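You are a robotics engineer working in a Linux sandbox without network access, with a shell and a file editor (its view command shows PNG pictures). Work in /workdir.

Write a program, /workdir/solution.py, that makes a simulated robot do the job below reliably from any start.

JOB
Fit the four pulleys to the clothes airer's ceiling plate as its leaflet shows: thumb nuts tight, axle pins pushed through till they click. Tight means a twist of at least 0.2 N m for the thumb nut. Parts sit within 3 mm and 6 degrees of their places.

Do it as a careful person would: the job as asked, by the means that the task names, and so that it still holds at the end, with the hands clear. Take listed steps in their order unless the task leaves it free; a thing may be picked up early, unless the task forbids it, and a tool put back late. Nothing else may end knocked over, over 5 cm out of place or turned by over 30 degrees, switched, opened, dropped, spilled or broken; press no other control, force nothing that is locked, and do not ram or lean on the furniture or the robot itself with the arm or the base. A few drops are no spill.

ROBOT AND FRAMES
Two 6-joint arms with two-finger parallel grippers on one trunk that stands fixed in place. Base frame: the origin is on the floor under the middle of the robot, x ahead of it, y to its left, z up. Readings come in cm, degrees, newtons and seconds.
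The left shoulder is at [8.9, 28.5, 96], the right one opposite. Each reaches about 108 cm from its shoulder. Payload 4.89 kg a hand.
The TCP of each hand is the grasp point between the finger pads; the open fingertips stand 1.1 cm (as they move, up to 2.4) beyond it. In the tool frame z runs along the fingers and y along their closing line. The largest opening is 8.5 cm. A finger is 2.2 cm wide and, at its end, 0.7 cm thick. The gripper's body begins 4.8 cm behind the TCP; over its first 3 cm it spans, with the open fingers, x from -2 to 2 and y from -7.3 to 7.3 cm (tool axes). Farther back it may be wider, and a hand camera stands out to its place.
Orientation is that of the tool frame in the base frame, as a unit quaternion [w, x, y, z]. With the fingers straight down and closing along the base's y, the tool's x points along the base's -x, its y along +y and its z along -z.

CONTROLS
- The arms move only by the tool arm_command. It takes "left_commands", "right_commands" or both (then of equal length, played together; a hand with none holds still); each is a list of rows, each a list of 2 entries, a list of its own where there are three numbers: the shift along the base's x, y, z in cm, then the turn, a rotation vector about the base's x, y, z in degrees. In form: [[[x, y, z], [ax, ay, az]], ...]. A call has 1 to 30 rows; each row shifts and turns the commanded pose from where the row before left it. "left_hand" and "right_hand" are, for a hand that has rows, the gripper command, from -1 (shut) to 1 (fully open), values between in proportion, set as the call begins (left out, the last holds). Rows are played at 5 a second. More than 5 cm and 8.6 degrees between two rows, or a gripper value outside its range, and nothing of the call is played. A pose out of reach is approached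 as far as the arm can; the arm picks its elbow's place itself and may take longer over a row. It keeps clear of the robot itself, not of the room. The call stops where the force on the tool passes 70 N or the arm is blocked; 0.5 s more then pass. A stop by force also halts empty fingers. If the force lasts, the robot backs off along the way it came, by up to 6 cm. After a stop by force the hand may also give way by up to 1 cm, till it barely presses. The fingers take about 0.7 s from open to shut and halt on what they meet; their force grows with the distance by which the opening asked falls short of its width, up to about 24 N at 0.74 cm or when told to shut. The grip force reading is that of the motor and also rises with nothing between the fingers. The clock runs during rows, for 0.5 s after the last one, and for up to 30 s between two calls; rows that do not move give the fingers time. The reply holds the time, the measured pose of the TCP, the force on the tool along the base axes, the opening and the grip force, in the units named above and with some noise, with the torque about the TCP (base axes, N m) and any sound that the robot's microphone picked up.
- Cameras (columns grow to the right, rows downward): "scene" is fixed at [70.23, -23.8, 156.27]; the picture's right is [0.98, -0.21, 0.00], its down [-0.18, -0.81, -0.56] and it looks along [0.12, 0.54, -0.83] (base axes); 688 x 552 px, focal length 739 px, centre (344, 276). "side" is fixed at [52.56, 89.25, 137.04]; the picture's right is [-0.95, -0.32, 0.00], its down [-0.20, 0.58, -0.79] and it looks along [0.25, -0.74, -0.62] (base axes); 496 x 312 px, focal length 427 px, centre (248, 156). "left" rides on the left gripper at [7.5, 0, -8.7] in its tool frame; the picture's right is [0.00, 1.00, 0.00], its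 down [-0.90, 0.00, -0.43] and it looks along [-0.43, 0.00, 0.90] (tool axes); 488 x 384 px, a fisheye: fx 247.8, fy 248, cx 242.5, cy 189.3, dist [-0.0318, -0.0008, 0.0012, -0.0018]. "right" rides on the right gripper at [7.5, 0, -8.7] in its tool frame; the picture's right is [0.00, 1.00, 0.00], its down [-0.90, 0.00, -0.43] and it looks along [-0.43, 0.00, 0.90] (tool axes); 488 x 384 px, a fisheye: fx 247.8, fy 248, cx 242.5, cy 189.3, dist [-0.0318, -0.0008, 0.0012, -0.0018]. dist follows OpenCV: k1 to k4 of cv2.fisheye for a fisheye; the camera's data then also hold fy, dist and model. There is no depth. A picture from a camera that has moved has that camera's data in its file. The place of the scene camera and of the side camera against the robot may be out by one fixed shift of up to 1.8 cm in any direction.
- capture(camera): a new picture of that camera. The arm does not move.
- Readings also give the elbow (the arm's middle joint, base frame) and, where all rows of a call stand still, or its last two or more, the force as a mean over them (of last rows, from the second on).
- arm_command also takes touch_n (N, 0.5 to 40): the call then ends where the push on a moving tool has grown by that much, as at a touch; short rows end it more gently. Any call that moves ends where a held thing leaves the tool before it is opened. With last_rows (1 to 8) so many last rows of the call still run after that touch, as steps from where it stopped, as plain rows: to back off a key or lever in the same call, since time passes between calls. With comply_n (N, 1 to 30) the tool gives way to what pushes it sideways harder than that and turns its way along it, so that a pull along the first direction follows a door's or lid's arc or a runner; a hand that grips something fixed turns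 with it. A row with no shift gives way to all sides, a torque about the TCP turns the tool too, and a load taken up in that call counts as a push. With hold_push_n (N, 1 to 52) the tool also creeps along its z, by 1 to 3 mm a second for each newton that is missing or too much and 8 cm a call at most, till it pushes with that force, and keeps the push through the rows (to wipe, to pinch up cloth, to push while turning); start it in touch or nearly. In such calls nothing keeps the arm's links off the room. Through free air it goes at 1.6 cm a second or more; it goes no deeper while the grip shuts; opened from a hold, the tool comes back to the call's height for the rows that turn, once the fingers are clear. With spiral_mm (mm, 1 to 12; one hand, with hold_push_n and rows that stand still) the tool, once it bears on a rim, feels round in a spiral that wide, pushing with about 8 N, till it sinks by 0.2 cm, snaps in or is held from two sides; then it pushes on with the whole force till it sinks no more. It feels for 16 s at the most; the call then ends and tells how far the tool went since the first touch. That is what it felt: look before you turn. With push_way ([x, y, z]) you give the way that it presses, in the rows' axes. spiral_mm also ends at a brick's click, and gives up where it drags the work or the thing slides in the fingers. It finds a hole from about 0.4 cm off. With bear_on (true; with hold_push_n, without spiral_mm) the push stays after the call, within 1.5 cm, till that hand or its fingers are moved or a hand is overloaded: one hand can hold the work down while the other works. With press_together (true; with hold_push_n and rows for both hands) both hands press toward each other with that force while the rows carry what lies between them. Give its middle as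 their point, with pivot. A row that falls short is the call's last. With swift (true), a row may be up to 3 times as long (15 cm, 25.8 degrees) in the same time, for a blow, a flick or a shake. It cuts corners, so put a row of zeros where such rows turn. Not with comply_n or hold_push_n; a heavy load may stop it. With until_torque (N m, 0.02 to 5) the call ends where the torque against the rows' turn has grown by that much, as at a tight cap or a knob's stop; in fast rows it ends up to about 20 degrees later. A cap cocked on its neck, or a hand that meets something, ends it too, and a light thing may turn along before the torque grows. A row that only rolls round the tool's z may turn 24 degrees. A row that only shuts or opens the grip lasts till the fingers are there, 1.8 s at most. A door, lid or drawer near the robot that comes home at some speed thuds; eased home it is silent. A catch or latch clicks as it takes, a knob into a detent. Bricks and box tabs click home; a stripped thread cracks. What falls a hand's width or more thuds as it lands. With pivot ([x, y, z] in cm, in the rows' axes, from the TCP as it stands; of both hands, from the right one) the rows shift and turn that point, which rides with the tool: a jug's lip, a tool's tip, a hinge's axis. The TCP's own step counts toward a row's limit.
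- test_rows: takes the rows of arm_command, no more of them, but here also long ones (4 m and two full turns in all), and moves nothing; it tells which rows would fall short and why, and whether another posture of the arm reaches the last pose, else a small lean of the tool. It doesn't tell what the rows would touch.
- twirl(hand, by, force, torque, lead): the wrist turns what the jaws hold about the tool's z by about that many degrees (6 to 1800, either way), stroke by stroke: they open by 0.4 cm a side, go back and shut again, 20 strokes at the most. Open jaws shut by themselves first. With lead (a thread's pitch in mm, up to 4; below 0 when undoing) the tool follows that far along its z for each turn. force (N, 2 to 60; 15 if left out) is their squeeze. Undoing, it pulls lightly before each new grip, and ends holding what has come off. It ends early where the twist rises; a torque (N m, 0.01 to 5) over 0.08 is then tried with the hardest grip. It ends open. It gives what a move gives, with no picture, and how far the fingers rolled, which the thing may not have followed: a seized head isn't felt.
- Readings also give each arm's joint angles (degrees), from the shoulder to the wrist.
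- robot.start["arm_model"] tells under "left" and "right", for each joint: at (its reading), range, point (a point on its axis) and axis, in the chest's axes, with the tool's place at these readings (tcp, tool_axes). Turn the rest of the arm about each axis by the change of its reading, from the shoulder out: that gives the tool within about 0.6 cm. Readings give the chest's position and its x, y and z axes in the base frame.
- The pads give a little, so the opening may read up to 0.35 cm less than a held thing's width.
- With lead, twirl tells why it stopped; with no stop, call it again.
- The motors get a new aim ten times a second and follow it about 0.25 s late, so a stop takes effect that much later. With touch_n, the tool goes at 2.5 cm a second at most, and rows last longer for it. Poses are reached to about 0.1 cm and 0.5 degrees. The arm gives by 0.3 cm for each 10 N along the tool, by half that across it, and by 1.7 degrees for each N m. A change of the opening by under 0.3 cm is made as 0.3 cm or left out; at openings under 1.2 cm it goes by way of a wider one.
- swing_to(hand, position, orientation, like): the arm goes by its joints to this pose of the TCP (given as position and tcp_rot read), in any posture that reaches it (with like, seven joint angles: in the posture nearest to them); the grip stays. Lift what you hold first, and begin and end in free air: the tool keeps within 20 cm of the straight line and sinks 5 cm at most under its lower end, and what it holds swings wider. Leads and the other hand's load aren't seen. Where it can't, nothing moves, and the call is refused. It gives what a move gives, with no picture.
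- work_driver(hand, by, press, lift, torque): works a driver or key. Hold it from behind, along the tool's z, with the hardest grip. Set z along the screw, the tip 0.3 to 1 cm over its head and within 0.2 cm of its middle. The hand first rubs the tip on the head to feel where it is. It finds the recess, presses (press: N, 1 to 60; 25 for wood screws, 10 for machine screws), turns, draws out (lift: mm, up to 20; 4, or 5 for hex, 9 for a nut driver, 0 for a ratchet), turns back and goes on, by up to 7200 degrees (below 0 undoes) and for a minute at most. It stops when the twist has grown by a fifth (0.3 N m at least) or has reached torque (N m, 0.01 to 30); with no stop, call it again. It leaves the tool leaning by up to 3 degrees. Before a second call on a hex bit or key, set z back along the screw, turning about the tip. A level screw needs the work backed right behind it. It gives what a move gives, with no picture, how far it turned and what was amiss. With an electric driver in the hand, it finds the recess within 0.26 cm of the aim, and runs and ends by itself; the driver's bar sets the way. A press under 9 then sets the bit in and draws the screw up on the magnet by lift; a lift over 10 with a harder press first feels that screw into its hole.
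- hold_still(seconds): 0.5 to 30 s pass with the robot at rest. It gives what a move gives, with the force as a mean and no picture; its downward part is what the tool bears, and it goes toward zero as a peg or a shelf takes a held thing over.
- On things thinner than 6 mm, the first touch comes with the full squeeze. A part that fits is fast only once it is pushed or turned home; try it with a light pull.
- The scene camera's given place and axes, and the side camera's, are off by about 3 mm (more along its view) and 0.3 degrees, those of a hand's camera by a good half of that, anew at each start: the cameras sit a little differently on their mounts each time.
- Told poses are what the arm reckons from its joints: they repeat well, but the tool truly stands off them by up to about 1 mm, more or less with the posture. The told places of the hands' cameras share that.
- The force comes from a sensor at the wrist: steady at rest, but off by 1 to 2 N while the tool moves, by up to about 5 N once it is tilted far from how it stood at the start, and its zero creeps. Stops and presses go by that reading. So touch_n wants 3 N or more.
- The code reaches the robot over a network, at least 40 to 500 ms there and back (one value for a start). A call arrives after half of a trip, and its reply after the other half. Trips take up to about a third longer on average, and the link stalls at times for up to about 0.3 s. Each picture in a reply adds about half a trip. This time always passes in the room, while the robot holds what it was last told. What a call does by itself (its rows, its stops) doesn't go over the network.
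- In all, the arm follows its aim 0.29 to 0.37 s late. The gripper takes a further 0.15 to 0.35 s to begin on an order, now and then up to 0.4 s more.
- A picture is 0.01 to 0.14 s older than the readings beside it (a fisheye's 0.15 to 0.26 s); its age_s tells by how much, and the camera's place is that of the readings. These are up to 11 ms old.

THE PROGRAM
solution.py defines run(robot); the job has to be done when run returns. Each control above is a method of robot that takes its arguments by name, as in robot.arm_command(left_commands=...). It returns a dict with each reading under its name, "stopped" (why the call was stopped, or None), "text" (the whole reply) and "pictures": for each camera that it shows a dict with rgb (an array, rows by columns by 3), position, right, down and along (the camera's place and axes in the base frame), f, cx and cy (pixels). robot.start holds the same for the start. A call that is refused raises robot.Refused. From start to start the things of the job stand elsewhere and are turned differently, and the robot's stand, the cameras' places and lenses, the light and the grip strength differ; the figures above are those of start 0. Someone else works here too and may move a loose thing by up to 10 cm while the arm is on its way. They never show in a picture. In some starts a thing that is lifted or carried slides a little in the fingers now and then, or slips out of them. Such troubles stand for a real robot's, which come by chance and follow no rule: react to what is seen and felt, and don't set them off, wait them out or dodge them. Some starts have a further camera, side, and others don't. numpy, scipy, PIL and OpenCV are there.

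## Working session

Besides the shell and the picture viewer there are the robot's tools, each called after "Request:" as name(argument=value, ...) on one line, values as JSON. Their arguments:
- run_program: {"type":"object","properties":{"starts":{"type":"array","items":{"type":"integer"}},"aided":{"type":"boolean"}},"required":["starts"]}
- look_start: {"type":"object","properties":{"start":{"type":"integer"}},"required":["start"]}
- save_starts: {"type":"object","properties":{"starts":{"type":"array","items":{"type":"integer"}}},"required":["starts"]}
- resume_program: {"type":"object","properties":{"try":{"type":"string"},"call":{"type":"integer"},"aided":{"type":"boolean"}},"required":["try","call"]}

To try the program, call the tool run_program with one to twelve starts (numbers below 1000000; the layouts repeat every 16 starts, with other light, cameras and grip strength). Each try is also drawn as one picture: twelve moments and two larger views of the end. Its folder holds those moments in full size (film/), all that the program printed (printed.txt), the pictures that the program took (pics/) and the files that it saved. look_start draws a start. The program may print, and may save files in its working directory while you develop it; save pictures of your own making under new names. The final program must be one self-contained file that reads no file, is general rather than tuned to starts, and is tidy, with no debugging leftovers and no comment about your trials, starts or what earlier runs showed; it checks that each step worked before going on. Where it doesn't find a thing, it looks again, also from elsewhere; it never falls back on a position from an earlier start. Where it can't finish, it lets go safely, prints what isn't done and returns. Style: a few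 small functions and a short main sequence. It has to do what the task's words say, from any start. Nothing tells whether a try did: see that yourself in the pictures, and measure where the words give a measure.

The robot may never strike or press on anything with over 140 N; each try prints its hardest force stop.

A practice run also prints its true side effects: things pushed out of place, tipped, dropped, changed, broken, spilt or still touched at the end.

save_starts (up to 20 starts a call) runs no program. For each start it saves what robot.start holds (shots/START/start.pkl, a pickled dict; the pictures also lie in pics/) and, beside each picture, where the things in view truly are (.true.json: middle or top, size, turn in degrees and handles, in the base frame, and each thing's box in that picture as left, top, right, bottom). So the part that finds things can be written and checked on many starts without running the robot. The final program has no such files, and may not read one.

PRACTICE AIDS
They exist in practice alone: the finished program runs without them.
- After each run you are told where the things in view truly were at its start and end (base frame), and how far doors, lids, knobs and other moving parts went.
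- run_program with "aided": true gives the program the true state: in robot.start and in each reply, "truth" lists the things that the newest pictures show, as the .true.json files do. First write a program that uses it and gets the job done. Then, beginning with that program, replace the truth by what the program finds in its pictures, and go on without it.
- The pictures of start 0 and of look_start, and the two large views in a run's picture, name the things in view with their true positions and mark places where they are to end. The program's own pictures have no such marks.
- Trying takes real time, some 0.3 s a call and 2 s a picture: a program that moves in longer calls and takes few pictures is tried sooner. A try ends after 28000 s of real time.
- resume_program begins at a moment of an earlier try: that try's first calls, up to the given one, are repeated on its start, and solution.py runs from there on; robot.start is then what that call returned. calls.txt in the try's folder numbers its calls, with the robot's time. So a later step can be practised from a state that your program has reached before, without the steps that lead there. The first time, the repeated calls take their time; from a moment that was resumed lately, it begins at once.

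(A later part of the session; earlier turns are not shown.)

```bash
cd /workdir; ls; ls src; wc -l src/*; ls runs | tail -30; cat build.sh
```

```text
build.sh
dev
pics
runs
shots
solution.py
src
start0
v
a_geom.py
b_shapes.py
c_vision.py
d_arm.py
e_bench.py
f_handle.py
g_job.py
z_dev.py
   48 src/a_geom.py
  101 src/b_shapes.py
  129 src/c_vision.py
  127 src/d_arm.py
  134 src/e_bench.py
  167 src/f_handle.py
  221 src/g_job.py
   33 src/z_dev.py
  960 total
002_start0
003_start0
004_start0
005_start0
006_start0
007_start0
008_start0
009_start0
010_start0
011_start0
012_start0
013_start0
014_start0
015_start0
016_start100
016_start101
016_start102
016_start103
016_start104
016_start97
016_start98
016_start99
017_start208
017_start210
017_start213
#!/bin/sh
# dev: with logging; final: without
cd /workdir/src
if [ "$1" = final ]; then cat [a-g]_*.py | grep -v '  # dev$' > ../solution.py; else cat [a-g]_*.py z_dev.py $2 > ../solution.py; fi
python -m pyflakes ../solution.py 2>/dev/null; python -c "import ast;ast.parse(open('/workdir/solution.py').read())"
```

```bash
cd /workdir; cat src/a_geom.py src/b_shapes.py src/c_vision.py
```

```text
"""Fit four pulleys to the airer's ceiling plate: yokes, thumb nuts, wheels, axle pins.

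Lengths are in cm, angles in degrees, forces in N. A pose is a 4 x 4 matrix in the base frame.
"""
from typing import Callable, NamedTuple

import cv2
import numpy as np
from numpy.linalg import inv, norm
from scipy.ndimage import map_coordinates
from scipy.optimize import least_squares
from scipy.spatial.transform import Rotation

X, Y, Z = np.eye(3)
DOWN = np.diag([-1.0, 1.0, -1.0])


# ---------------------------------------------------------------- geometry

def turn(vector):
    return cv2.Rodrigues(np.radians(np.asarray(vector, float)))[0]


def turn_of(rotation):
    return np.degrees(Rotation.from_matrix(rotation).as_rotvec())


def frame(position=(0, 0, 0), rotation=np.eye(3)):
    pose = np.eye(4)
    pose[:3, :3], pose[:3, 3] = rotation, position
    return pose


def at(pose, points=(0, 0, 0)):
    return np.asarray(points, float) @ pose[:3, :3].T + pose[:3, 3]


def heading(pose):
    return np.degrees(np.arctan2(pose[1, 0], pose[0, 0]))


def unit(vectors):
    return vectors / (norm(vectors, axis=-1, keepdims=True) + 1e-12)


def wrap(angle, period=360):
    return (angle + period / 2) % period - period / 2


# ---------------------------------------------------------------- outlines of the parts
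# An outline has a row for each edge point: place, tangent, way to the brighter side, colour
# channel. It is given in the part's own frame, as seen from the point `eye` of that frame.

GREY, BLUE, BRASS, ORANGE = range(4)


def edge_rows(points, tangents, brighter, channel):
    columns = np.broadcast_arrays(points, tangents, brighter)
    return np.hstack([*columns, np.full((len(points), 1), channel)])


def line(start, end, brighter, count, channel=GREY):
    start, end = np.array(start, float), np.array(end, float)
    along = (np.arange(count)[:, None] + 0.5) / count
    return edge_rows(start + along * (end - start), unit(end - start), brighter, channel)


def rectangle(x0, x1, half_width, z, x_count, y_count):
    w = half_width
    return np.vstack([line([x0, -w, z], [x1, -w, z], Y, x_count),
                      line([x0, w, z], [x1, w, z], -Y, x_count),
                      line([x0, -w, z], [x0, w, z], X, y_count),
                      line([x1, -w, z], [x1, w, z], -X, y_count)])


def circle(centre, axis, radius, count, channel=GREY):
    """The rim of a dark hole."""
    angle = (np.arange(count)[:, None] + 0.5) * 2 * np.pi / count
    out = np.cos(angle) * Y + np.sin(angle) * np.cross(axis, Y)
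    return edge_rows(centre + radius * out, np.cross(axis, out), out, channel)


def drum(eye, axis, radius, half_length, channel):
    """The silhouette of a short cylinder about the origin."""
    ends = []
    for side in (-1, 1):
        rim = circle(side * half_length * axis, axis, radius, 40, channel)
        sight = unit(eye - rim[:, :3])
        mantle = (sight * rim[:, 6:9]).sum(1)
        rim[:, 6:9] = -rim[:, :3]
        ends.append(rim[((mantle > 0) != (side * sight @ axis > 0)) & (abs(mantle) > 0.05)])
    return np.vstack(ends)


def rod(eye, radius, x0, x1, count, channel):
    """The two sides of a bright cylinder along x."""
    side = unit(np.cross(X, eye))
    return np.vstack([line(x0 * X + s * radius * side, x1 * X + s * radius * side, -s * side,
                           count, channel) for s in (-1, 1)])


def plate_outline(eye):
    """Origin: middle of the top face; x toward the studs."""
    holes = [circle(y * Y, Z, 0.435, 10) for y in (-14.1, 14.1)]
    return np.vstack([rectangle(-4.5, 4.5, 15.5, 0, 14, 36), *holes])


def yoke_outline(eye):
    """Origin: under the foot, midway between the cheeks; x toward the stud hole."""
    foot = np.vstack([line([1.2, -1.5, 0.3], [6, -1.5, 0.3], Y, 10),
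                      line([1.2, 1.5, 0.3], [6, 1.5, 0.3], -Y, 10),
                      line([6.01, -1.5, 0.3], [6.01, 1.5, 0.3], -X, 8),
                      circle([4.6, 0, 0.3], Z, 0.32, 10)])
    seen = foot[:, 0] - 1.2 > 3.1 * (foot[:, 0] - eye[0]) / (eye[2] - 0.3)
    return np.vstack([foot[seen], rectangle(0.75, 1.05, 1.5, 3.4, 1, 6),
                      rectangle(-1.05, -0.75, 1.5, 3.4, 1, 6)])


def nut_outline(eye):
    """Origin: middle; z along the thread."""
    rim = circle(0.7 * Z, Z, 1.2, 24, BRASS)
    rim[:, 6:9] *= -1
    return np.vstack([rim[rim[:, 6:9] @ unit(eye) > -0.3], circle(0.7 * Z, Z, 0.28, 12)])


def wheel_outline(eye):
    """Origin: middle; x along the bore."""
    rim = drum(eye, X, 1.8, 0.55, ORANGE)
    bore = circle(np.sign(eye[0]) * 0.62 * X, X, 0.32, 12)
    return np.vstack([rim[rim[:, 2] > -0.5], bore[:12 * int(abs(unit(eye)[0]) > 0.45)]])


def pin_outline(eye):
    """Origin: middle of the head; x toward the tip."""
    rows = [rod(eye, 0.28, 1.2, 3.1, 8, BLUE)]
    for x, radius, brighter in ((-0.35, 0.7, -X), (0.35, 0.7, X), (3.35, 0.2, -X)):
        rim = circle(x * X, X, radius, 20, BLUE)
        facing = rim[:, 6:9] @ unit(eye * [0, 1, 1]) > 0.5
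        rim[:, 6:9] = brighter
        rows.append(rim[facing])
    return np.vstack(rows)


def outline_at(outline, pose, eye):
    rows = outline(at(inv(pose), eye))
    rotation = pose[:3, :3].T
    return np.hstack([at(pose, rows[:, :3]), rows[:, 3:6] @ rotation, rows[:, 6:9] @ rotation,
                      rows[:, 9:]])


# ---------------------------------------------------------------- vision

class View:
    """A fisheye picture of a hand's camera. `mount` corrects the camera's told pose."""

    def __init__(self, picture, gap, mount):
        u, _, v = np.linalg.svd(np.array([picture[k] for k in ("right", "down", "along")]).T)
        self.told = frame(picture["position"], u @ v)
        self.focal = np.array([picture["f"], picture["fy"]])
        self.centre = np.array([picture["cx"], picture["cy"]])
        self.distortion = np.r_[picture["dist"][::-1], 1]
        self.gap = gap
        self.correct(mount)
        rgb = picture["rgb"].astype(np.float32)
        rgb /= np.median((rgb / (rgb.mean(2, keepdims=True) + 1e-3))[20:200, 80:-80], axis=(0, 1)) * 100
        r, g, b = np.moveaxis(rgb, 2, 0)
        self.channels = np.array([rgb.mean(2), b, np.clip(2 * g - r - 1.2 * b, 0, None),
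                                  np.clip(np.minimum(r - 1.5 * g, 2 * (g - b)), 0, None)])

    def correct(self, mount):
        self.pose = self.told @ frame(mount[:3], turn(mount[3:]))
        self.eye = at(self.pose)

    def pixels(self, points):
        q = (points - self.eye) @ self.pose[:3, :3]
        across = np.hypot(q[..., 0], q[..., 1]) + 1e-9
        angle = np.arctan2(across, q[..., 2])
        scale = angle * np.polyval(self.distortion, angle ** 2) / across
        return q[..., :2] * scale[..., None] * self.focal + self.centre

    def shows(self, pixels):
        """Which pixels lie in the picture and clear of the gripper."""
        u, v = np.moveaxis((pixels - self.centre) / self.focal, -1, 0)
        between = (abs(u) < 0.035 * self.gap) & (v < 0.52)
        return (np.hypot(u, v) < 0.94) & (v > -0.74) & ((v < 0.08) | between)

    def sample(self, channel, pixels):
        index = np.broadcast_arrays(channel, pixels[..., 1], pixels[..., 0])
        return map_coordinates(self.channels, index, order=1, mode="nearest")

    def slopes(self, channel, grid):
        """Directions of a channel's edges on a level grid of points, weak edges shorter."""
        pixels = self.pixels(grid).astype(np.float32)
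        top = cv2.remap(self.channels[channel], pixels, None, cv2.INTER_LINEAR)
        slope = np.array(np.gradient(cv2.GaussianBlur(top, (0, 0), 0.7)))
        return slope / np.sqrt((slope ** 2).sum(0) + 0.05 ** 2) * self.shows(pixels)


def scan(view, outline, centre, reach, yaws, step, count=1):
    """The best matches (score, pose) of a level part within `reach` of `centre`."""
    cells = int(reach / step)
    margin = int(norm(outline(20 * Z - 5 * X)[:, :2], axis=1).max() / step * 1.3) + 2
    ticks = np.arange(-cells - margin, cells + margin + 1) * step
    plane = np.dstack([*np.meshgrid(ticks, ticks, indexing="ij"), np.zeros((len(ticks),) * 2)])
    size, fields = 2 * cells + 1, {}
    scores = np.zeros((len(yaws), size, size), np.float32)
    for score, yaw in zip(scores, yaws):
        rows = outline_at(outline, frame(rotation=turn(yaw * Z)), view.eye - centre)
        for row in rows:
            level = round(row[2] / step) * step if reach > 5 else round(row[2], 1)
            key = int(row[9]), level
            if key not in fields:
                fields[key] = view.slopes(key[0], plane + centre + level * Z)
            sight = view.eye - centre - row[:3]
            tangent, brighter = (w[:2] - sight[:2] * w[2] / sight[2] for w in (row[3:6], row[6:9]))
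            normal = unit(tangent[::-1] * [1, -1])
            normal *= np.sign(normal @ brighter) / len(rows)
            i, j = np.round(row[:2] / step).astype(int) + margin
            along_x, along_y = fields[key][:, i:i + size, j:j + size]
            score += float(normal[0]) * along_x + float(normal[1]) * along_y
    best, matches = scores.max(0), []
    for _ in range(count):
        i, j = np.unravel_index(best.argmax(), best.shape)
        place = centre + np.array([i - cells, j - cells, 0]) * step
        matches.append((best[i, j], frame(place, turn(yaws[scores[:, i, j].argmax()] * Z))))
        cv2.circle(best, (int(j), int(i)), int(2.2 / step), -1, -1)
    return matches


def find_edges(view, rows, window):
    """For each visible outline point: the row, the edge's pixel, its normal, whether it is there."""
    rows = rows[view.shows(view.pixels(rows[:, :3]))]
    pixel = view.pixels(rows[:, :3])
    tangent, brighter = (view.pixels(rows[:, :3] + 0.01 * rows[:, k:k + 3]) - pixel for k in (3, 6))
    normal = unit(tangent[:, ::-1] * [1, -1])
    normal *= np.sign((normal * brighter).sum(1))[:, None]
    offsets = np.arange(-window - 0.75, window + 0.8, 0.25)
    path = pixel[:, None] + offsets[:, None] * normal[:, None]
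    values = np.mean([view.sample(rows[:, 9:], path + s * unit(tangent)[:, None])
                      for s in (-0.7, 0, 0.7)], axis=0)
    rise = values[:, 6:] - values[:, :-6]
    strength = rise.max(1)
    weight = np.clip(rise - 0.7 * strength[:, None], 0, None) + 1e-9
    weight *= abs(np.arange(rise.shape[1]) - rise.argmax(1)[:, None]) < 6
    offset = weight @ offsets[3:-3] / weight.sum(1)
    found = (strength > 0.06) & (abs(offset) < window - 0.2)
    return rows, pixel + offset[:, None] * normal, normal, found


def refine(views, outline, pose, freedom, mount=None, windows=(4, 2.5, 2)):
    """Fit the pose to the edges in the views. `freedom` is how far it may shift and turn along its
    own axes. A given `mount` is fitted too, in place. Gives the pose and the share of edges met."""
    spread = np.r_[freedom, [] if mount is None else [0.2] * 3 + [0.3] * 3]
    change = np.zeros(len(spread))

    def moved(change):
        step = change * spread
        if mount is not None:
            mount[:] = step[6:]
            for view in views:
                view.correct(mount)
        return pose @ frame(step[:3], turn(step[3:6]))

    def misses(change):
        placed = moved(change)
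        return np.concatenate([((view.pixels(at(placed, points)) - pixels) * normals).sum(1)
                               for view, points, pixels, normals in seen])

    for window in windows:
        placed, seen, total = moved(change), [], 0
        for view in views:
            rows, pixels, normals, found = find_edges(view, outline_at(outline, placed, view.eye), window)
            seen.append((view, at(inv(placed), rows[found, :3]), pixels[found], normals[found]))
            total += len(rows)
        change = least_squares(lambda c: np.r_[misses(c), 0.4 * c], change, loss="soft_l1",
                               f_scale=0.4).x
    return moved(change), (abs(misses(change)) < 0.9).sum() / max(total, 16)
```

```bash
cd /workdir; cat src/d_arm.py src/e_bench.py
```

```text
# ---------------------------------------------------------------- arms

class Setback(Exception):
    """A step did not work out and has to be begun again."""


def require(condition, complaint):
    if not condition:
        raise Setback(complaint)


def attitude(yaw, lean=(0, 0, 0)):
    """The tool pointing down, turned by yaw about the vertical and then tipped by `lean`."""
    return turn(lean) @ turn(yaw * Z) @ DOWN


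def yaw_and_lean(pose):
    fingers = pose[:3, 2]
    lean = unit(np.cross(-Z, fingers)) * np.degrees(np.arccos(np.clip(-fingers[2], -1, 1)))
    return heading(turn(-lean) @ pose[:3, :3] @ DOWN), lean


def raised(pose, height):
    return frame(height * Z) @ pose


class Arm:
    def __init__(self, robot, hand):
        self.robot, self.hand, self.reply = robot, hand, robot.start
        self.mount = np.zeros(6)
        model, joints = robot.start["arm_model"][hand], [0, 1, 3, 4, 5, 6]
        chest = frame(robot.start["chest position"], np.transpose(robot.start["chest axes"]))
        self.rest, self.ranges = (np.array(model[key])[joints] for key in ("at", "range"))
        self.pivots = at(chest, model["point"])[joints]
        self.axes = unit(np.array(model["axis"])[joints] @ chest[:3, :3].T)
        self.rest_pose = chest @ frame(model["tcp"], np.transpose(model["tool_axes"]))

    def read(self, name):
        return np.array(self.reply[f"{self.hand}_{name}"])

    def pose(self):
        w, *xyz = self.read("tcp_rot")
        return frame(self.read("position"), Rotation.from_quat([*xyz, w]).as_matrix())

    def joints_for(self, target):
        """Joint angles that reach the pose, or None."""
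        angles = self.rest.astype(float)
        for _ in range(40):
            chain, pivots, axes = np.eye(4), [], []
            for pivot, axis, angle in zip(self.pivots, self.axes, angles - self.rest):
                pivots.append(at(chain, pivot))
                axes.append(chain[:3, :3] @ axis)
                chain = chain @ frame(pivot, turn(angle * axis)) @ frame(-pivot)
            tool = chain @ self.rest_pose
            miss = np.r_[at(target) - at(tool), 0.35 * turn_of((target @ inv(tool))[:3, :3])]
            if norm(miss) < 0.02:
                return np.r_[angles[:5], wrap(angles[5])]
            gains = np.vstack([np.cross(axes, at(tool) - pivots).T, 20 * np.transpose(axes)])
            step = np.degrees(np.linalg.solve(gains.T @ gains + 0.3 * np.eye(6), gains.T @ miss))
            angles += step * min(1, 25 / abs(step[:5]).max())
            angles[2] = max(angles[2], 2)
        return None

    def reaches(self, target, headroom=7):
        """Whether the arm gets to the pose and straight above it, with the elbow still bent."""
        for height in (0, headroom):
            angles = self.joints_for(raised(target, height))
            if angles is None or angles[2] < 16 or (abs(angles - self.ranges.mean(1))
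                                                    > np.ptp(self.ranges, axis=1) / 2 - 2).any():
                return False
        return True

    def unwound(self, yaw, angles):
        """The yaw plus the whole turns with which the wrist joint stands at its angle."""
        return yaw + 360 * round((angles[[0, -1]] @ self.axes[[0, -1], 2] - yaw) / 360)

    def play(self, rows, opening=None, **options):
        """Play rows of (shift, turn). Tells whether they ran to their end."""
        if opening is not None:
            options[f"{self.hand}_hand"] = float(np.clip(opening / 4.25 - 1, -1, 1))
        for first in range(0, len(rows), 30):
            options[f"{self.hand}_commands"] = np.array(rows[first:first + 30], float).tolist()
            self.reply = self.robot.arm_command(**options)
            if self.reply["stopped"]:
                return False
        return True

    def shift(self, way, step=4.5, **options):
        count = int(norm(way) / step) + 1
        return self.play([(way / count, 0 * Z)] * count, **options)

    def grip(self, opening):
        self.play([(0 * Z, 0 * Z)] * 2, opening)
        return float(self.read("width"))

    def go(self, target, opening=None):
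        """Move through free air on a straight line."""
        start, angles = self.pose(), self.joints_for(target)
        require(angles is not None, "a pose is out of reach")
        (yaw0, lean0), (yaw1, lean1) = yaw_and_lean(start), yaw_and_lean(target)
        yaw0, yaw1 = self.unwound(yaw0, self.read("joint angles")), self.unwound(yaw1, angles)
        way = at(target) - at(start)
        count = int(max(norm(way) / 4.5, (abs(yaw1 - yaw0) + norm(lean1 - lean0)) / 8.4)) + 1
        turns = [attitude(yaw, lean) for yaw, lean in zip(np.linspace(yaw0, yaw1, count + 1),
                                                          np.linspace(lean0, lean1, count + 1))]
        rows = [(way / count, turn_of(b @ a.T)) for a, b in zip(turns, turns[1:])]
        require(self.play(rows + [(0 * Z, 0 * Z)], opening), "the arm was stopped on its way")
        require(norm(at(self.pose()) - at(target)) < 1, "the arm fell short")

    def aim(self, target, opening=None):
        """Go to the pose and take out what the arm then still stands off."""
        for _ in range(3):
            self.go(target, opening)
            miss, opening = inv(target) @ self.pose(), None
            if norm(at(miss)) < 0.06 and norm(turn_of(miss[:3, :3])) < 0.4:
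                break

    def give(self, force):
        """How far the arm gives under a force on the tool."""
        fingers = self.pose()[:3, 2]
        return 0.028 * force + 0.012 * (force @ fingers) * fingers

    def look(self):
        picture = self.robot.capture(camera=self.hand)["pictures"][self.hand]
        return View(picture, float(self.read("width")), self.mount)


# ---------------------------------------------------------------- the things on the bench

class Part(NamedTuple):
    name: str
    outline: Callable
    height: float    # of its origin above the bench, as it is laid out
    period: int      # it looks the same again after this turn about the vertical; 0: after any
    width: float     # between the fingers
    opening: float   # of the fingers on their way to it
    tips: tuple      # where the fingertips take it, in its own frame
    home: tuple      # of its origin, in the frame of a fitted yoke


YOKE = Part("yoke", yoke_outline, 0.0, 360, 3.0, 4.2, (0, 0, 1.4), (0, 0, 0))
NUT = Part("thumb nut", nut_outline, 0.7, 0, 2.56, 3.9, (0, 0, -0.25), (4.6, 0, 1.6))
WHEEL = Part("wheel", wheel_outline, 2.4, 180, 3.7, 4.8, (0, 0, -0.6), (0, 0, 2.5))
PIN = Part("axle pin", pin_outline, 1.5, 360, 1.38, 2.2, (-0.3, 0, -0.47), (-1.75, 0, 2.56))
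PARTS = YOKE, NUT, WHEEL, PIN
STATIONS = 10.8, 3.6, -3.6, -10.8   # along the plate, from the robot's left to its right
PLATE_THICKNESS = 0.4
BENCH = np.array([80.0, 22.0, 72.0])   # rough middle of the area that is searched
LOOKOUTS = [((-8, 14, 24), 0, 0), ((8, 8, 20), 0, 15), ((8, -12, 20), -15, 25), ((-4, -8, 23), 0, 5),
            ((-12, -14, 20), -20, 0), ((-14, 4, 18), 0, 0), ((6, 18, 18), 0, 10), ((2, -2, 16), 0, 15)]


class Bench:
    """Where the plate and the loose parts were last seen."""

    def __init__(self):
        self.plate = None
        self.loose = {part: [] for part in PARTS}
        self.laid_out = {}

    def level(self):
        return self.plate[2, 3] - PLATE_THICKNESS

    def along(self, x, left, z=0.0):
        """A point of the plate: x toward the studs, `left` toward the robot's left."""
        return at(self.plate, [x, left * np.sign(self.plate[1, 1]), z])

    def station(self, left):
        return frame(self.along(-2.25, left), self.plate[:3, :3])

    def home(self, part, left):
        pose = self.station(left) @ frame(part.home)
        return pose if part.period == 360 else frame(at(pose), turn(wrap(heading(pose), 180) * Z))

    def find_plate(self, view):
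        """Bring the plate's pose up to date. Tells how far it has moved."""
        before, freedom = self.plate, [0.5, 0.5, 0.03, 0, 0, 2]
        pose, quality = refine([view], plate_outline, before, freedom)
        if quality < 0.7:
            yaws = heading(before) + np.arange(-60, 60, 2)
            pose = scan(view, plate_outline, at(before), 14, yaws, 0.3)[0][1]
            pose, quality = refine([view], plate_outline, pose, freedom, windows=(8, 4, 2))
        log('plate', at(pose), heading(pose), quality)  # dev
        require(quality > 0.55, "the plate is not to be seen")
        pose[2, 3], self.plate = before[2, 3], pose
        return max(norm(at(pose, end * Y) - at(before, end * Y)) for end in (-11, 11))

    def spot(self, views, part, centre, reach):
        """Poses of the loose parts of one kind in the views, the clearest first."""
        centre = np.r_[centre[:2], self.level() + part.height]
        yaws = np.arange(-part.period / 2, part.period / 2 + 1, 10)
        matches, poses = [], []
        for view in views:
            for score, pose in scan(view, part.outline, centre, reach, yaws, 0.2, 8):
                if score > 0.45:
                    window = np.clip(80 / norm(view.eye - at(pose)), 2.5, 5)
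                    pose, quality = refine([view], part.outline, pose, [0.5, 0.5, 0, 0, 0, 8],
                                           windows=(window, 2.5, 2))
                    matches.append((score + quality, pose))
        taken = [at(self.home(part, left)) for left in STATIONS]
        for merit, pose in sorted(matches, key=lambda match: -match[0]):
            if merit > 1.4 and all(norm(middle(part, pose) - place) > 2.4 for place in taken):
                taken.append(middle(part, pose))
                poses.append(pose)
                log('  spot', part.name, at(pose), heading(pose), merit)  # dev
        return poses

    def clearance(self, point, but=None):
        """How far a point of the bench is from the nearest part or rack."""
        yokes = self.loose[YOKE] + [self.station(left) for left in STATIONS]
        discs = [(at(pose, x * X), 2.0) for pose in yokes if pose is not but for x in (0, 2.3, 4.6)]
        discs += [(at(pose), 1.3) for pose in self.loose[NUT] if pose is not but]
        discs += [(middle(part, pose), 3.3) for part in (WHEEL, PIN) for pose in self.laid_out[part]]
        return min(norm((point - centre)[:2]) - radius for centre, radius in discs)


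def middle(part, pose):
    return at(pose, (part is PIN) * 1.35 * X)


def look_around(arm, lookouts):
    views = []
    for offset, yaw, pitch in lookouts:
        arm.go(frame(BENCH + offset, turn(yaw * Z) @ turn(-pitch * Y) @ DOWN), 8.5)
        views.append(arm.look())
    return views


def calibrate(arm, bench, views):
    """Find the plate, and with it how the hand's camera sits and which side the studs are on."""
    yaws, centre = np.arange(-90, 90, 3), BENCH + PLATE_THICKNESS * Z
    matches = [(*scan(view, plate_outline, centre, 25, yaws, 0.4)[0], view) for view in views]
    _, plate, view = max(matches, key=lambda match: match[0])
    plate, quality = refine([view], plate_outline, plate, [1, 1, 2, 0, 0, 3], windows=(6, 3, 2))
    require(quality > 0.7, "the plate is not to be seen")
    close = []
    for offset, yaw, pitch in (((0, -8, 7), 70, 0), ((0, 0, 7), 0, 22), ((0, 8, 7), -70, 0),
                               ((2, 0, 12), 0, 0)):
        arm.go(plate @ frame(offset, turn(yaw * Z) @ turn(-pitch * Y) @ DOWN))
        close.append(arm.look())
    plate, quality = refine(close, plate_outline, plate, [1, 1, 1, 0, 0, 2], arm.mount, (6, 3, 2, 2))
    require(quality > 0.85, "the plate has moved")
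    studs = np.array([[2.35 + x, left + y, z] for left in STATIONS for z in (0, 0.7, 1.4)
                      for x in (-0.3, 0, 0.3) for y in (-0.3, 0, 0.3)])
    ways = [plate, plate @ frame(rotation=turn(180 * Z))]
    contrast = [close[-1].sample(GREY, close[-1].pixels(at(way, studs))).reshape(4, -1).std(1).sum()
                for way in ways]
    bench.plate = ways[int(np.argmax(contrast))]
    log('calibrated', at(bench.plate), heading(bench.plate), quality, arm.mount, np.array(contrast))  # dev
    for view in views:
        view.correct(arm.mount)


def survey(arm, bench):
    views = look_around(arm, LOOKOUTS[:4])
    calibrate(arm, bench, views)
    for part in PARTS:
        bench.loose[part] = bench.spot(views, part, BENCH, 36)[:4]
        bench.laid_out[part] = list(bench.loose[part])
```

```bash
cd /workdir; cat src/f_handle.py src/g_job.py src/z_dev.py
```

```text
# ---------------------------------------------------------------- fetching and carrying

FINGER = 2.3   # how far the fingertips stand beyond the TCP
PARKED = {"left": frame((55, 40, 100), DOWN), "right": frame((38, -26, 100), DOWN)}


def grip_pose(part, pose, yaw, pitch):
    """The tool's pose for taking a part, turned by yaw and tipped forward by pitch."""
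    rotation = pose[:3, :3] @ turn(yaw * Z) @ turn(-pitch * Y) @ DOWN
    rise = 0.6 * np.cos(np.radians(pitch)) + 1.1 * abs(np.sin(np.radians(pitch)))
    return frame(at(pose, part.tips) + rise * Z - (FINGER - 0.6) * rotation[:, 2], rotation)


def finger_room(bench, part, pose, yaw):
    side = turn(yaw * Z) @ Y * (part.opening / 2 + 0.35)
    return min(bench.clearance(at(pose, s * side), but=pose) for s in (-1, 1)) - 1.1


def grips(arm, bench, part, pose, steepest):
    """The reachable ways to take a part, the most upright first, each with the part's pose."""
    outward = np.degrees(np.arctan2(*(at(pose) - arm.pivots[0])[1::-1]))
    for pitch in range(0, steepest + 1, 5):
        if part is NUT:
            yaws = [outward - heading(pose) + off for off in (0, 20, -20, 40, -40, 65, -65, 90)]
            yaws.sort(key=lambda yaw: -min(finger_room(bench, part, pose, yaw), 0.3))
            yaws = [yaw for yaw in yaws if finger_room(bench, part, pose, yaw) > 0] or yaws[:1]
            ways = [(pose @ frame(rotation=turn(yaw * Z)), 0) for yaw in yaws]
        else:
            ways = [(pose, 0), (pose, 180)]
        for facing, yaw in ways:
            forward = pitch * np.sign(np.cos(np.radians(heading(facing) + yaw - outward)))
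            if forward > 30:
                yaw, forward = yaw + 180, -forward
            grip = grip_pose(part, facing, yaw, forward)
            if arm.reaches(grip):
                yield grip, facing


def plan_grip(arm, bench, part, pose, goal, steepest=30):
    """A grip with which the arm gets the part to the goal, and the part's pose in the hand."""
    for grip, facing in grips(arm, bench, part, pose, steepest):
        held = inv(grip) @ facing
        if goal is None or arm.reaches(goal @ inv(held)):
            return grip, held
    return None


def look_closely(arm, bench, part, pose, plan):
    """Look from above till the part is seen where the hand waits. Gives its pose and the plan."""
    for _ in range(4):
        way = plan(pose)
        require(way, f"the {part.name} is out of reach")
        arm.go(raised(way[0], 7), 7)
        seen = bench.spot([arm.look()], part, at(pose), 12)
        others = [other for other in bench.loose[part] if other is not pose]
        seen = [new for new in seen if all(norm(at(new) - at(other)) > 1.5 for other in others)]
        bench.loose[part] = others
        require(seen, f"the {part.name} is gone")
        before, pose = pose, min(seen, key=lambda new: norm(at(new) - at(pose)))
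        others.append(pose)
        change = inv(before) @ pose
        if norm(at(change)) < 1 and (part is NUT or abs(wrap(heading(change), part.period)) < 8):
            way = plan(pose)
            require(way, f"the {part.name} is out of reach")
            return pose, way
    raise Setback(f"the {part.name} does not stay in its place")


def take(arm, bench, part, pose, plan):
    """Pick a loose part up. Gives its pose in the hand and the pose that it was taken from."""
    pose, (grip, held) = look_closely(arm, bench, part, pose, plan)
    arm.aim(raised(grip, 3), part.opening)
    arm.shift(-3 * Z, step=0.5, touch_n=6)
    log('take', part.name, at(grip), at(arm.pose()) - at(grip), arm.read('ft_force'))  # dev
    require(arm.pose()[2, 3] - grip[2, 3] < 0.3, f"the fingers met something beside the {part.name}")
    width = arm.grip(0)
    require(abs(width - part.width) < 0.3, f"the fingers missed the {part.name}")
    source = grip @ held
    held = inv(arm.pose()) @ source
    held[1, 3] = 0
    bench.loose[part] = [other for other in bench.loose[part] if other is not pose]
    truth(arm, part, held, 'gripped')  # dev
    arm.shift(7 * Z, step=2.5)
    return held, source


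def check_held(arm, view, part, held):
    """The part's pose in the hand as the view shows it."""
    require(abs(arm.read("width") - part.width) < 0.3, f"the {part.name} slipped out")
    pose, quality = refine([view], part.outline, arm.pose() @ held, [0.2, 0.1, 0, 0, 0, 0.3])
    slid = at(inv(arm.pose() @ held) @ pose)
    log('held', part.name, slid, quality)  # dev
    truth(arm, part, held, 'held')  # dev
    return inv(arm.pose()) @ pose if quality > 0.5 else held


def lower(arm, target, height):
    """Lower what the hand holds onto its seat, giving way sideways. Tells how far short it stays."""
    arm.aim(raised(target, height))
    unloaded = arm.read("ft_force")
    arm.shift(-(height + 0.15) * Z, step=0.25, touch_n=4)
    for _ in range(6):
        log('  lower', at(arm.pose()) - at(target), arm.read('ft_force') - unloaded, arm.reply['stopped'])  # dev
        if arm.pose()[2, 3] - target[2, 3] < 0.12:
            break
        arm.shift(arm.give(arm.read("ft_force") - unloaded - 6 * Z))
    return arm.pose()[2, 3] - target[2, 3]


def let_go(arm, opening):
    arm.grip(opening)
    arm.shift(7 * Z, step=2.5)


def set_down(arm, bench, part, held, pose):
    arm.go(raised(pose @ inv(held), 7))
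    arm.go(raised(pose @ inv(held), 1.5))
    arm.shift(-1.7 * Z, step=0.3, touch_n=4)
    let_go(arm, part.opening)
    bench.loose[part].append(pose)


def bring_near(left, right, bench, part, pose, goal):
    """Move a part that the left hand cannot carry to the goal to a free place where it can."""
    corners = [at(bench.plate, [x, y, 0]) for x in (-4.5, 4.5) for y in (-15.5, 15.5)]
    known = corners + [at(other) for poses in bench.laid_out.values() for other in poses]
    area = cv2.convexHull(np.float32(known)[:, :2])
    steps = sorted((x * X + y * Y for x in range(-30, 31, 2) for y in range(-30, 31, 2)), key=norm)
    for place in (frame(step) @ pose for step in steps):
        body = [at(place, x * X) for x in ((0, 4.6) if part is YOKE else (0,))]
        if (all(cv2.pointPolygonTest(area, point[:2], True) > -1.5 and bench.clearance(point, pose) > 3.2
                and (abs(at(inv(bench.plate), point)[:2]) > [6.5, 17.5]).any() for point in body)
                and plan_grip(left, bench, part, place, goal, 20)):
            break
    else:
        raise Setback(f"there is no free place for the {part.name}")
    for arm, steepest in ((left, 35), (right, 55), (left, 50)):
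        if plan_grip(arm, bench, part, pose, None, steepest):
            break
    if arm is right:
        left.go(PARKED["left"])
    held, source = take(arm, bench, part, pose,
                        lambda seen: plan_grip(arm, bench, part, seen, None, steepest))
    set_down(arm, bench, part, held, frame(at(place), source[:3, :3]))
    if arm is right:
        right.go(raised(right.pose(), 8))
        right.go(PARKED["right"])


def fetch(left, right, bench, part, goal):
    """Take the loose part that is nearest to the goal into the left hand."""
    for lookouts in (LOOKOUTS[:4], LOOKOUTS[4:]):
        if not bench.loose[part]:
            bench.loose[part] = bench.spot(look_around(left, lookouts), part, BENCH, 36)[:4]
    require(bench.loose[part], f"no loose {part.name} is to be found")

    def plan(pose):
        return plan_grip(left, bench, part, pose, goal)

    poses = sorted(bench.loose[part], key=lambda pose: norm(at(pose) - at(goal)))
    pose = next((pose for pose in poses if plan(pose)), None)
    if pose is None:
        bring_near(left, right, bench, part, poses[0], goal)
        pose = bench.loose[part][-1]
    return take(left, bench, part, pose, plan)


# ---------------------------------------------------------------- the steps of the leaflet

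def hover(arm, bench, part, held, place, height):
    """Hold the part over `place()`, and see the plate and the part anew from there."""
    for _ in range(3):
        arm.go(raised(place() @ inv(held), 7))
        arm.go(raised(place() @ inv(held), height))
        view = arm.look()
        if bench.find_plate(view) < 1:
            return check_held(arm, view, part, held)
        arm.shift(4 * Z)
    raise Setback("the plate does not stay in its place")


def put_on(left, right, bench, part, station):
    """Put a yoke, a nut or a wheel in its place from above."""
    held, source = fetch(left, right, bench, part, bench.home(part, station))
    approach = {YOKE: 1.9, NUT: 1.1, WHEEL: 3.0}[part]
    held = hover(left, bench, part, held, lambda: bench.home(part, station), approach + 1.5)
    short = lower(left, bench.home(part, station) @ inv(held), approach)
    if short > 0.25:
        left.shift(7 * Z, step=2.5)
        set_down(left, bench, part, held, source)
        raise Setback(f"the {part.name} did not go down into its place")
    let_go(left, part.opening)
    moved = bench.find_plate(left.look())
    truth(left, part, None, 'placed', bench.home(part, station))  # dev
    require(moved < 0.6, f"the plate moved under the {part.name}")


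def over_nut(bench, station, yaw):
    """The tool's pose for turning a nut, with the fingertips clear of the yoke's foot."""
    return frame(at(bench.station(station), [4.6, 0, 2.9]), attitude(yaw))


def grip_nut(arm, pose):
    arm.aim(raised(pose, 2), 3.7)
    arm.shift(-2 * Z, step=0.5, touch_n=6)
    require(arm.pose()[2, 3] - pose[2, 3] < 0.3, "the fingers met something beside the thumb nut")
    require(abs(arm.grip(0) - NUT.width) < 0.3, "there is no thumb nut on the stud")


def roll(arm, angle, per_row, sink=0.0, **options):
    count = int(abs(angle) / per_row) + 1
    return arm.play([(-sink / count * Z, angle / count * Z)] * count, **options)


def run_down(arm, bench, station):
    """Spin the nut clockwise down its stud till it bears on the yoke."""
    pose = raised(over_nut(bench, station, 0), 0.15)
    arm.go(raised(pose, 4), 3.7)
    grip_nut(arm, pose)
    turned = 0
    for _ in range(14):
        stroke = arm.read("joint angles")[-1] + 162
        free = roll(arm, -stroke, 23 if turned < 1500 else 12, stroke / 3600 + 0.1 * (turned == 0),
                    until_torque=0.1)
        turned += stroke
        log('  stroke', turned, free, at(arm.pose()) - at(pose), arm.read('ft_force'), arm.read('ft_torque'))  # dev
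        arm.grip(3.7)
        if not free and turned > 720:
            arm.shift(6 * Z)
            truth(arm, NUT, None, 'run down', bench.home(NUT, station))  # dev
            return
        back = 162 - arm.read("joint angles")[-1]
        arm.play([((at(pose) - at(arm.pose())) / 15, back / 15 * Z)] * 15)
        require(abs(arm.grip(0) - NUT.width) < 0.3, "there is no thumb nut on the stud")
    raise Setback("the thumb nut does not run down")


def tighten(arm, bench, station):
    """Twist the nut tight, with the hand's camera turned away from the hand that holds the plate."""
    arm.go(raised(over_nut(bench, station, -60), 5), 3.7)
    bench.find_plate(arm.look())
    pose = over_nut(bench, station, -60)
    grip_nut(arm, pose)
    for _ in range(24):
        unloaded = arm.read("ft_torque")[2]
        roll(arm, -60, 4, until_torque=0.33)
        twist = arm.read("ft_torque")[2] - unloaded
        log('  twist', twist, arm.reply['stopped'], yaw_and_lean(arm.pose())[0], arm.read('ft_force'))  # dev
        truth(arm, NUT, None, 'twisted', bench.home(NUT, station))  # dev
        arm.grip(3.7)
        if twist > 0.26:
            arm.shift(5 * Z)
            return
        arm.go(pose)
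        arm.grip(0)
    raise Setback("the thumb nut does not get tight")


def hold_plate(arm, bench, x, left, bearing):
    """Press the plate down with the shut fingers, leaning away from the other hand."""
    poses = []
    for yaw, pitch in ((bearing, 30), (bearing, 35), (bearing - 20, 35), (bearing - 35, 35)):
        rotation = turn(yaw * Z) @ turn(-pitch * Y) @ DOWN
        poses.append(frame(bench.along(x, left) - rotation @ [1.1, 0, 2.37], rotation))
    pose = next((pose for pose in poses if arm.reaches(pose)), poses[-1])
    arm.go(raised(pose, 7), 0)
    arm.aim(raised(pose, 0.8))
    unloaded = arm.read("ft_force")
    arm.shift(-1.3 * Z, step=0.25, touch_n=5)
    log('hold', at(arm.pose()) - at(pose), arm.read('ft_force') - unloaded)  # dev
    require(abs(arm.pose()[2, 3] - pose[2, 3]) < 0.3, "the right hand did not come down on the plate")
    for push in (20, 40, 40, 40):
        arm.shift(arm.give(arm.read("ft_force") - unloaded - push * Z), step=0.25)
        log('  hold', at(arm.pose()) - at(pose), arm.read('ft_force') - unloaded)  # dev


def lift_off(arm):
    arm.shift(8 * Z, step=2)


def insert_pin(left, right, bench, station):
    held, source = fetch(left, right, bench, PIN, bench.home(PIN, station))
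    held = check_held(left, left.look(), PIN, held)

    def place():
        """Home, but drawn back clear of the cheek and rolled away from the right hand."""
        return bench.home(PIN, station) @ frame(-3.1 * X, turn(-20 * np.sign(bench.plate[0, 0]) * X))

    left.go(raised(place() @ inv(held), 7))
    left.go(raised(place() @ inv(held), 3))
    bench.find_plate(left.look())
    truth(left, PIN, held, 'hover')  # dev
    left.aim(place() @ inv(held))
    axis, unloaded = bench.plate[:3, 0], left.read("ft_force")
    for _ in range(16):
        short = (at(bench.home(PIN, station)) - at(left.pose() @ held)) @ axis
        force = left.read("ft_force") - unloaded
        log('  pin', short, force @ bench.plate[:3, :3], at(inv(bench.home(PIN, station)) @ left.pose() @ held))  # dev
        if short < 0.6 or -force @ axis > 14:
            break
        left.shift(0.25 * axis + 0.7 * left.give(force - force @ axis * axis), step=0.13)
    if short > 1.25:
        left.go(place() @ inv(held))
        left.shift(7 * Z)
        set_down(left, bench, PIN, held, source)
        raise Setback("the axle pin did not go through")
    left.shift(left.give(force))
    left.grip(PIN.opening)
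    left.shift(-5 * left.pose()[:3, 2])
    truth(left, PIN, None, 'inserted', bench.home(PIN, station))  # dev


def click_pin(arm, bench, station):
    """Squeeze the pin home between one finger on its head and one on the far cheek."""
    def pose(gap):
        yoke = bench.station(station)
        rotation = yoke[:3, :3] @ turn(-8 * Y) @ turn(-90 * np.sign(yoke[0, 0]) * Z) @ DOWN
        return frame(at(yoke, [1.05 - gap / 2, 0, 2.81]) - 2.2 * rotation[:, 2], rotation)

    arm.go(raised(pose(4.8), 5), 5.7)
    bench.find_plate(arm.look())
    arm.aim(raised(pose(4.8), 2))
    arm.shift(-2 * Z, step=0.5, touch_n=6)
    require(arm.pose()[2, 3] - pose(4.8)[2, 3] < 0.3, "the fingers met something beside the axle pin")
    heard = ""
    for before, gap, opening in ((4.8, 4.5, 4.5), (4.5, 4.0, 4.0), (4.0, 3.7, 0), (3.7, 3.6, 0)):
        arm.play([((at(pose(gap)) - at(pose(before))) / 2, 0 * Z)] * 2 + [(0 * Z, 0 * Z)], opening)
        heard += arm.reply["text"]
        log('  squeeze', arm.read('width'), arm.read('grasp_force'), arm.read('ft_force'), 'heard' in arm.reply['text'] and arm.reply['text'].split('heard')[1][:30])  # dev
    width = arm.read("width")
    let_go(arm, 5.2)
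    truth(arm, PIN, None, 'clicked', bench.home(PIN, station))  # dev
    require(3.3 < width < 3.8, "the axle pin did not click home")


# ---------------------------------------------------------------- main sequence

def persist(arm, step, *arguments):
    """Do a step; after a setback, let go, draw back and begin it again."""
    for tries_left in range(4, -1, -1):
        try:
            return step(*arguments)
        except Setback as setback:
            log('SETBACK', step.__name__, setback, arm.reply['stopped'])  # dev
            let_go(arm, arm.read("width") + 1)
            if not tries_left:
                raise


def assemble(left, right):
    bench = Bench()
    right.go(PARKED["right"], 0)
    persist(left, survey, left, bench)
    for station in STATIONS:
        persist(left, put_on, left, right, bench, YOKE, station)
    for station in STATIONS:
        persist(left, put_on, left, right, bench, NUT, station)
        persist(left, run_down, left, bench, station)
    left.go(raised(over_nut(bench, STATIONS[0], -60), 8))
    bench.find_plate(left.look())
    persist(right, hold_plate, right, bench, -3.3, -14.9, 90)
    for station in STATIONS:
        persist(left, tighten, left, bench, station)
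    lift_off(right)
    right.go(PARKED["right"])
    for station in STATIONS:
        persist(left, put_on, left, right, bench, WHEEL, station)
    for stations, spot in ((STATIONS[:2], (3.5, -7.2, 65)), (STATIONS[2:], (3.3, -14.9, 90))):
        left.go(raised(over_nut(bench, STATIONS[0], 0), 8))
        bench.find_plate(left.look())
        persist(right, hold_plate, right, bench, *spot)
        for station in stations:
            persist(left, insert_pin, left, right, bench, station)
            persist(left, click_pin, left, bench, station)
        lift_off(right)
    right.go(PARKED["right"])
    left.go(PARKED["left"])


def run(robot):
    dev_start(robot)  # dev
    left, right = Arm(robot, "left"), Arm(robot, "right")
    try:
        assemble(left, right)
    except (Setback, robot.Refused) as setback:
        print("Not finished:", setback)
    dev_end(robot)  # dev


# DEV-ONLY
DEV = {}
np.set_printoptions(suppress=True, linewidth=200, precision=2)
def log(*a):
    t = DEV.get('time', 0)
    s = ' '.join(f'{x:.2f}' if isinstance(x, (float, np.floating)) else str(x)[:110] for x in a)
    with open('log.txt', 'a') as f: f.write(f"{t:7.1f} #{DEV.get('n', 0):4d} {s}\n")
    if a[0] == 'SETBACK': DEV['set'].append(f"{t:.0f} {s[8:70]}")
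def dev_start(robot):
    DEV.update(robot=robot, n=0, set=[], truth=None)
    for name in ('arm_command', 'capture'):
        def wrapped(f=getattr(robot, name), **k):
            r = f(**k); DEV['n'] += 1; DEV['time'] = r.get('time', DEV.get('time', 0))
            if r.get('truth') is not None and 'pictures' in r and r['pictures']: DEV['truth'] = r['truth']
            t = r.get('text', '')
            if 'heard' in t: log('   HEARD', t.split('heard')[1].split('\n')[0][:60])
            if r.get('stopped') and 'as was asked' not in r['stopped'] and 'amount asked' not in r['stopped']: log('   STOPPED', r['stopped'][:110], r['stopped'][110:220])
            return r
        setattr(robot, name, wrapped)
def dev_end(robot):
    print('END', DEV['time'], DEV['set'])
def truth(arm, part, held, tag, home=None):
    if 'truth' not in DEV['robot'].start: return
    if tag not in ('held', 'placed', 'hover'): DEV['robot'].capture(camera=arm.hand)
    T = DEV['truth']; T = T['things'] if isinstance(T, dict) else T
    ref = arm.pose() @ held if home is None else home
    off = {YOKE: [2.475, 0, 1.7], PIN: [1.37, 0, 0]}.get(part, [0, 0, 0])
    c = [t for t in T if part.name in t['name']]
    if not c: return log('   TRUE', tag, 'none')
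    t = min(c, key=lambda t: norm(at(ref, off) - t['centre']))
    log('   TRUE', tag, part.name, at(inv(ref), t['centre']) - off, 'yaw', t['yaw'] if part is NUT else wrap(t['yaw'] + 90 - heading(ref), 180), 'tilt', t['tilt'], t['foot_top_z'])
```

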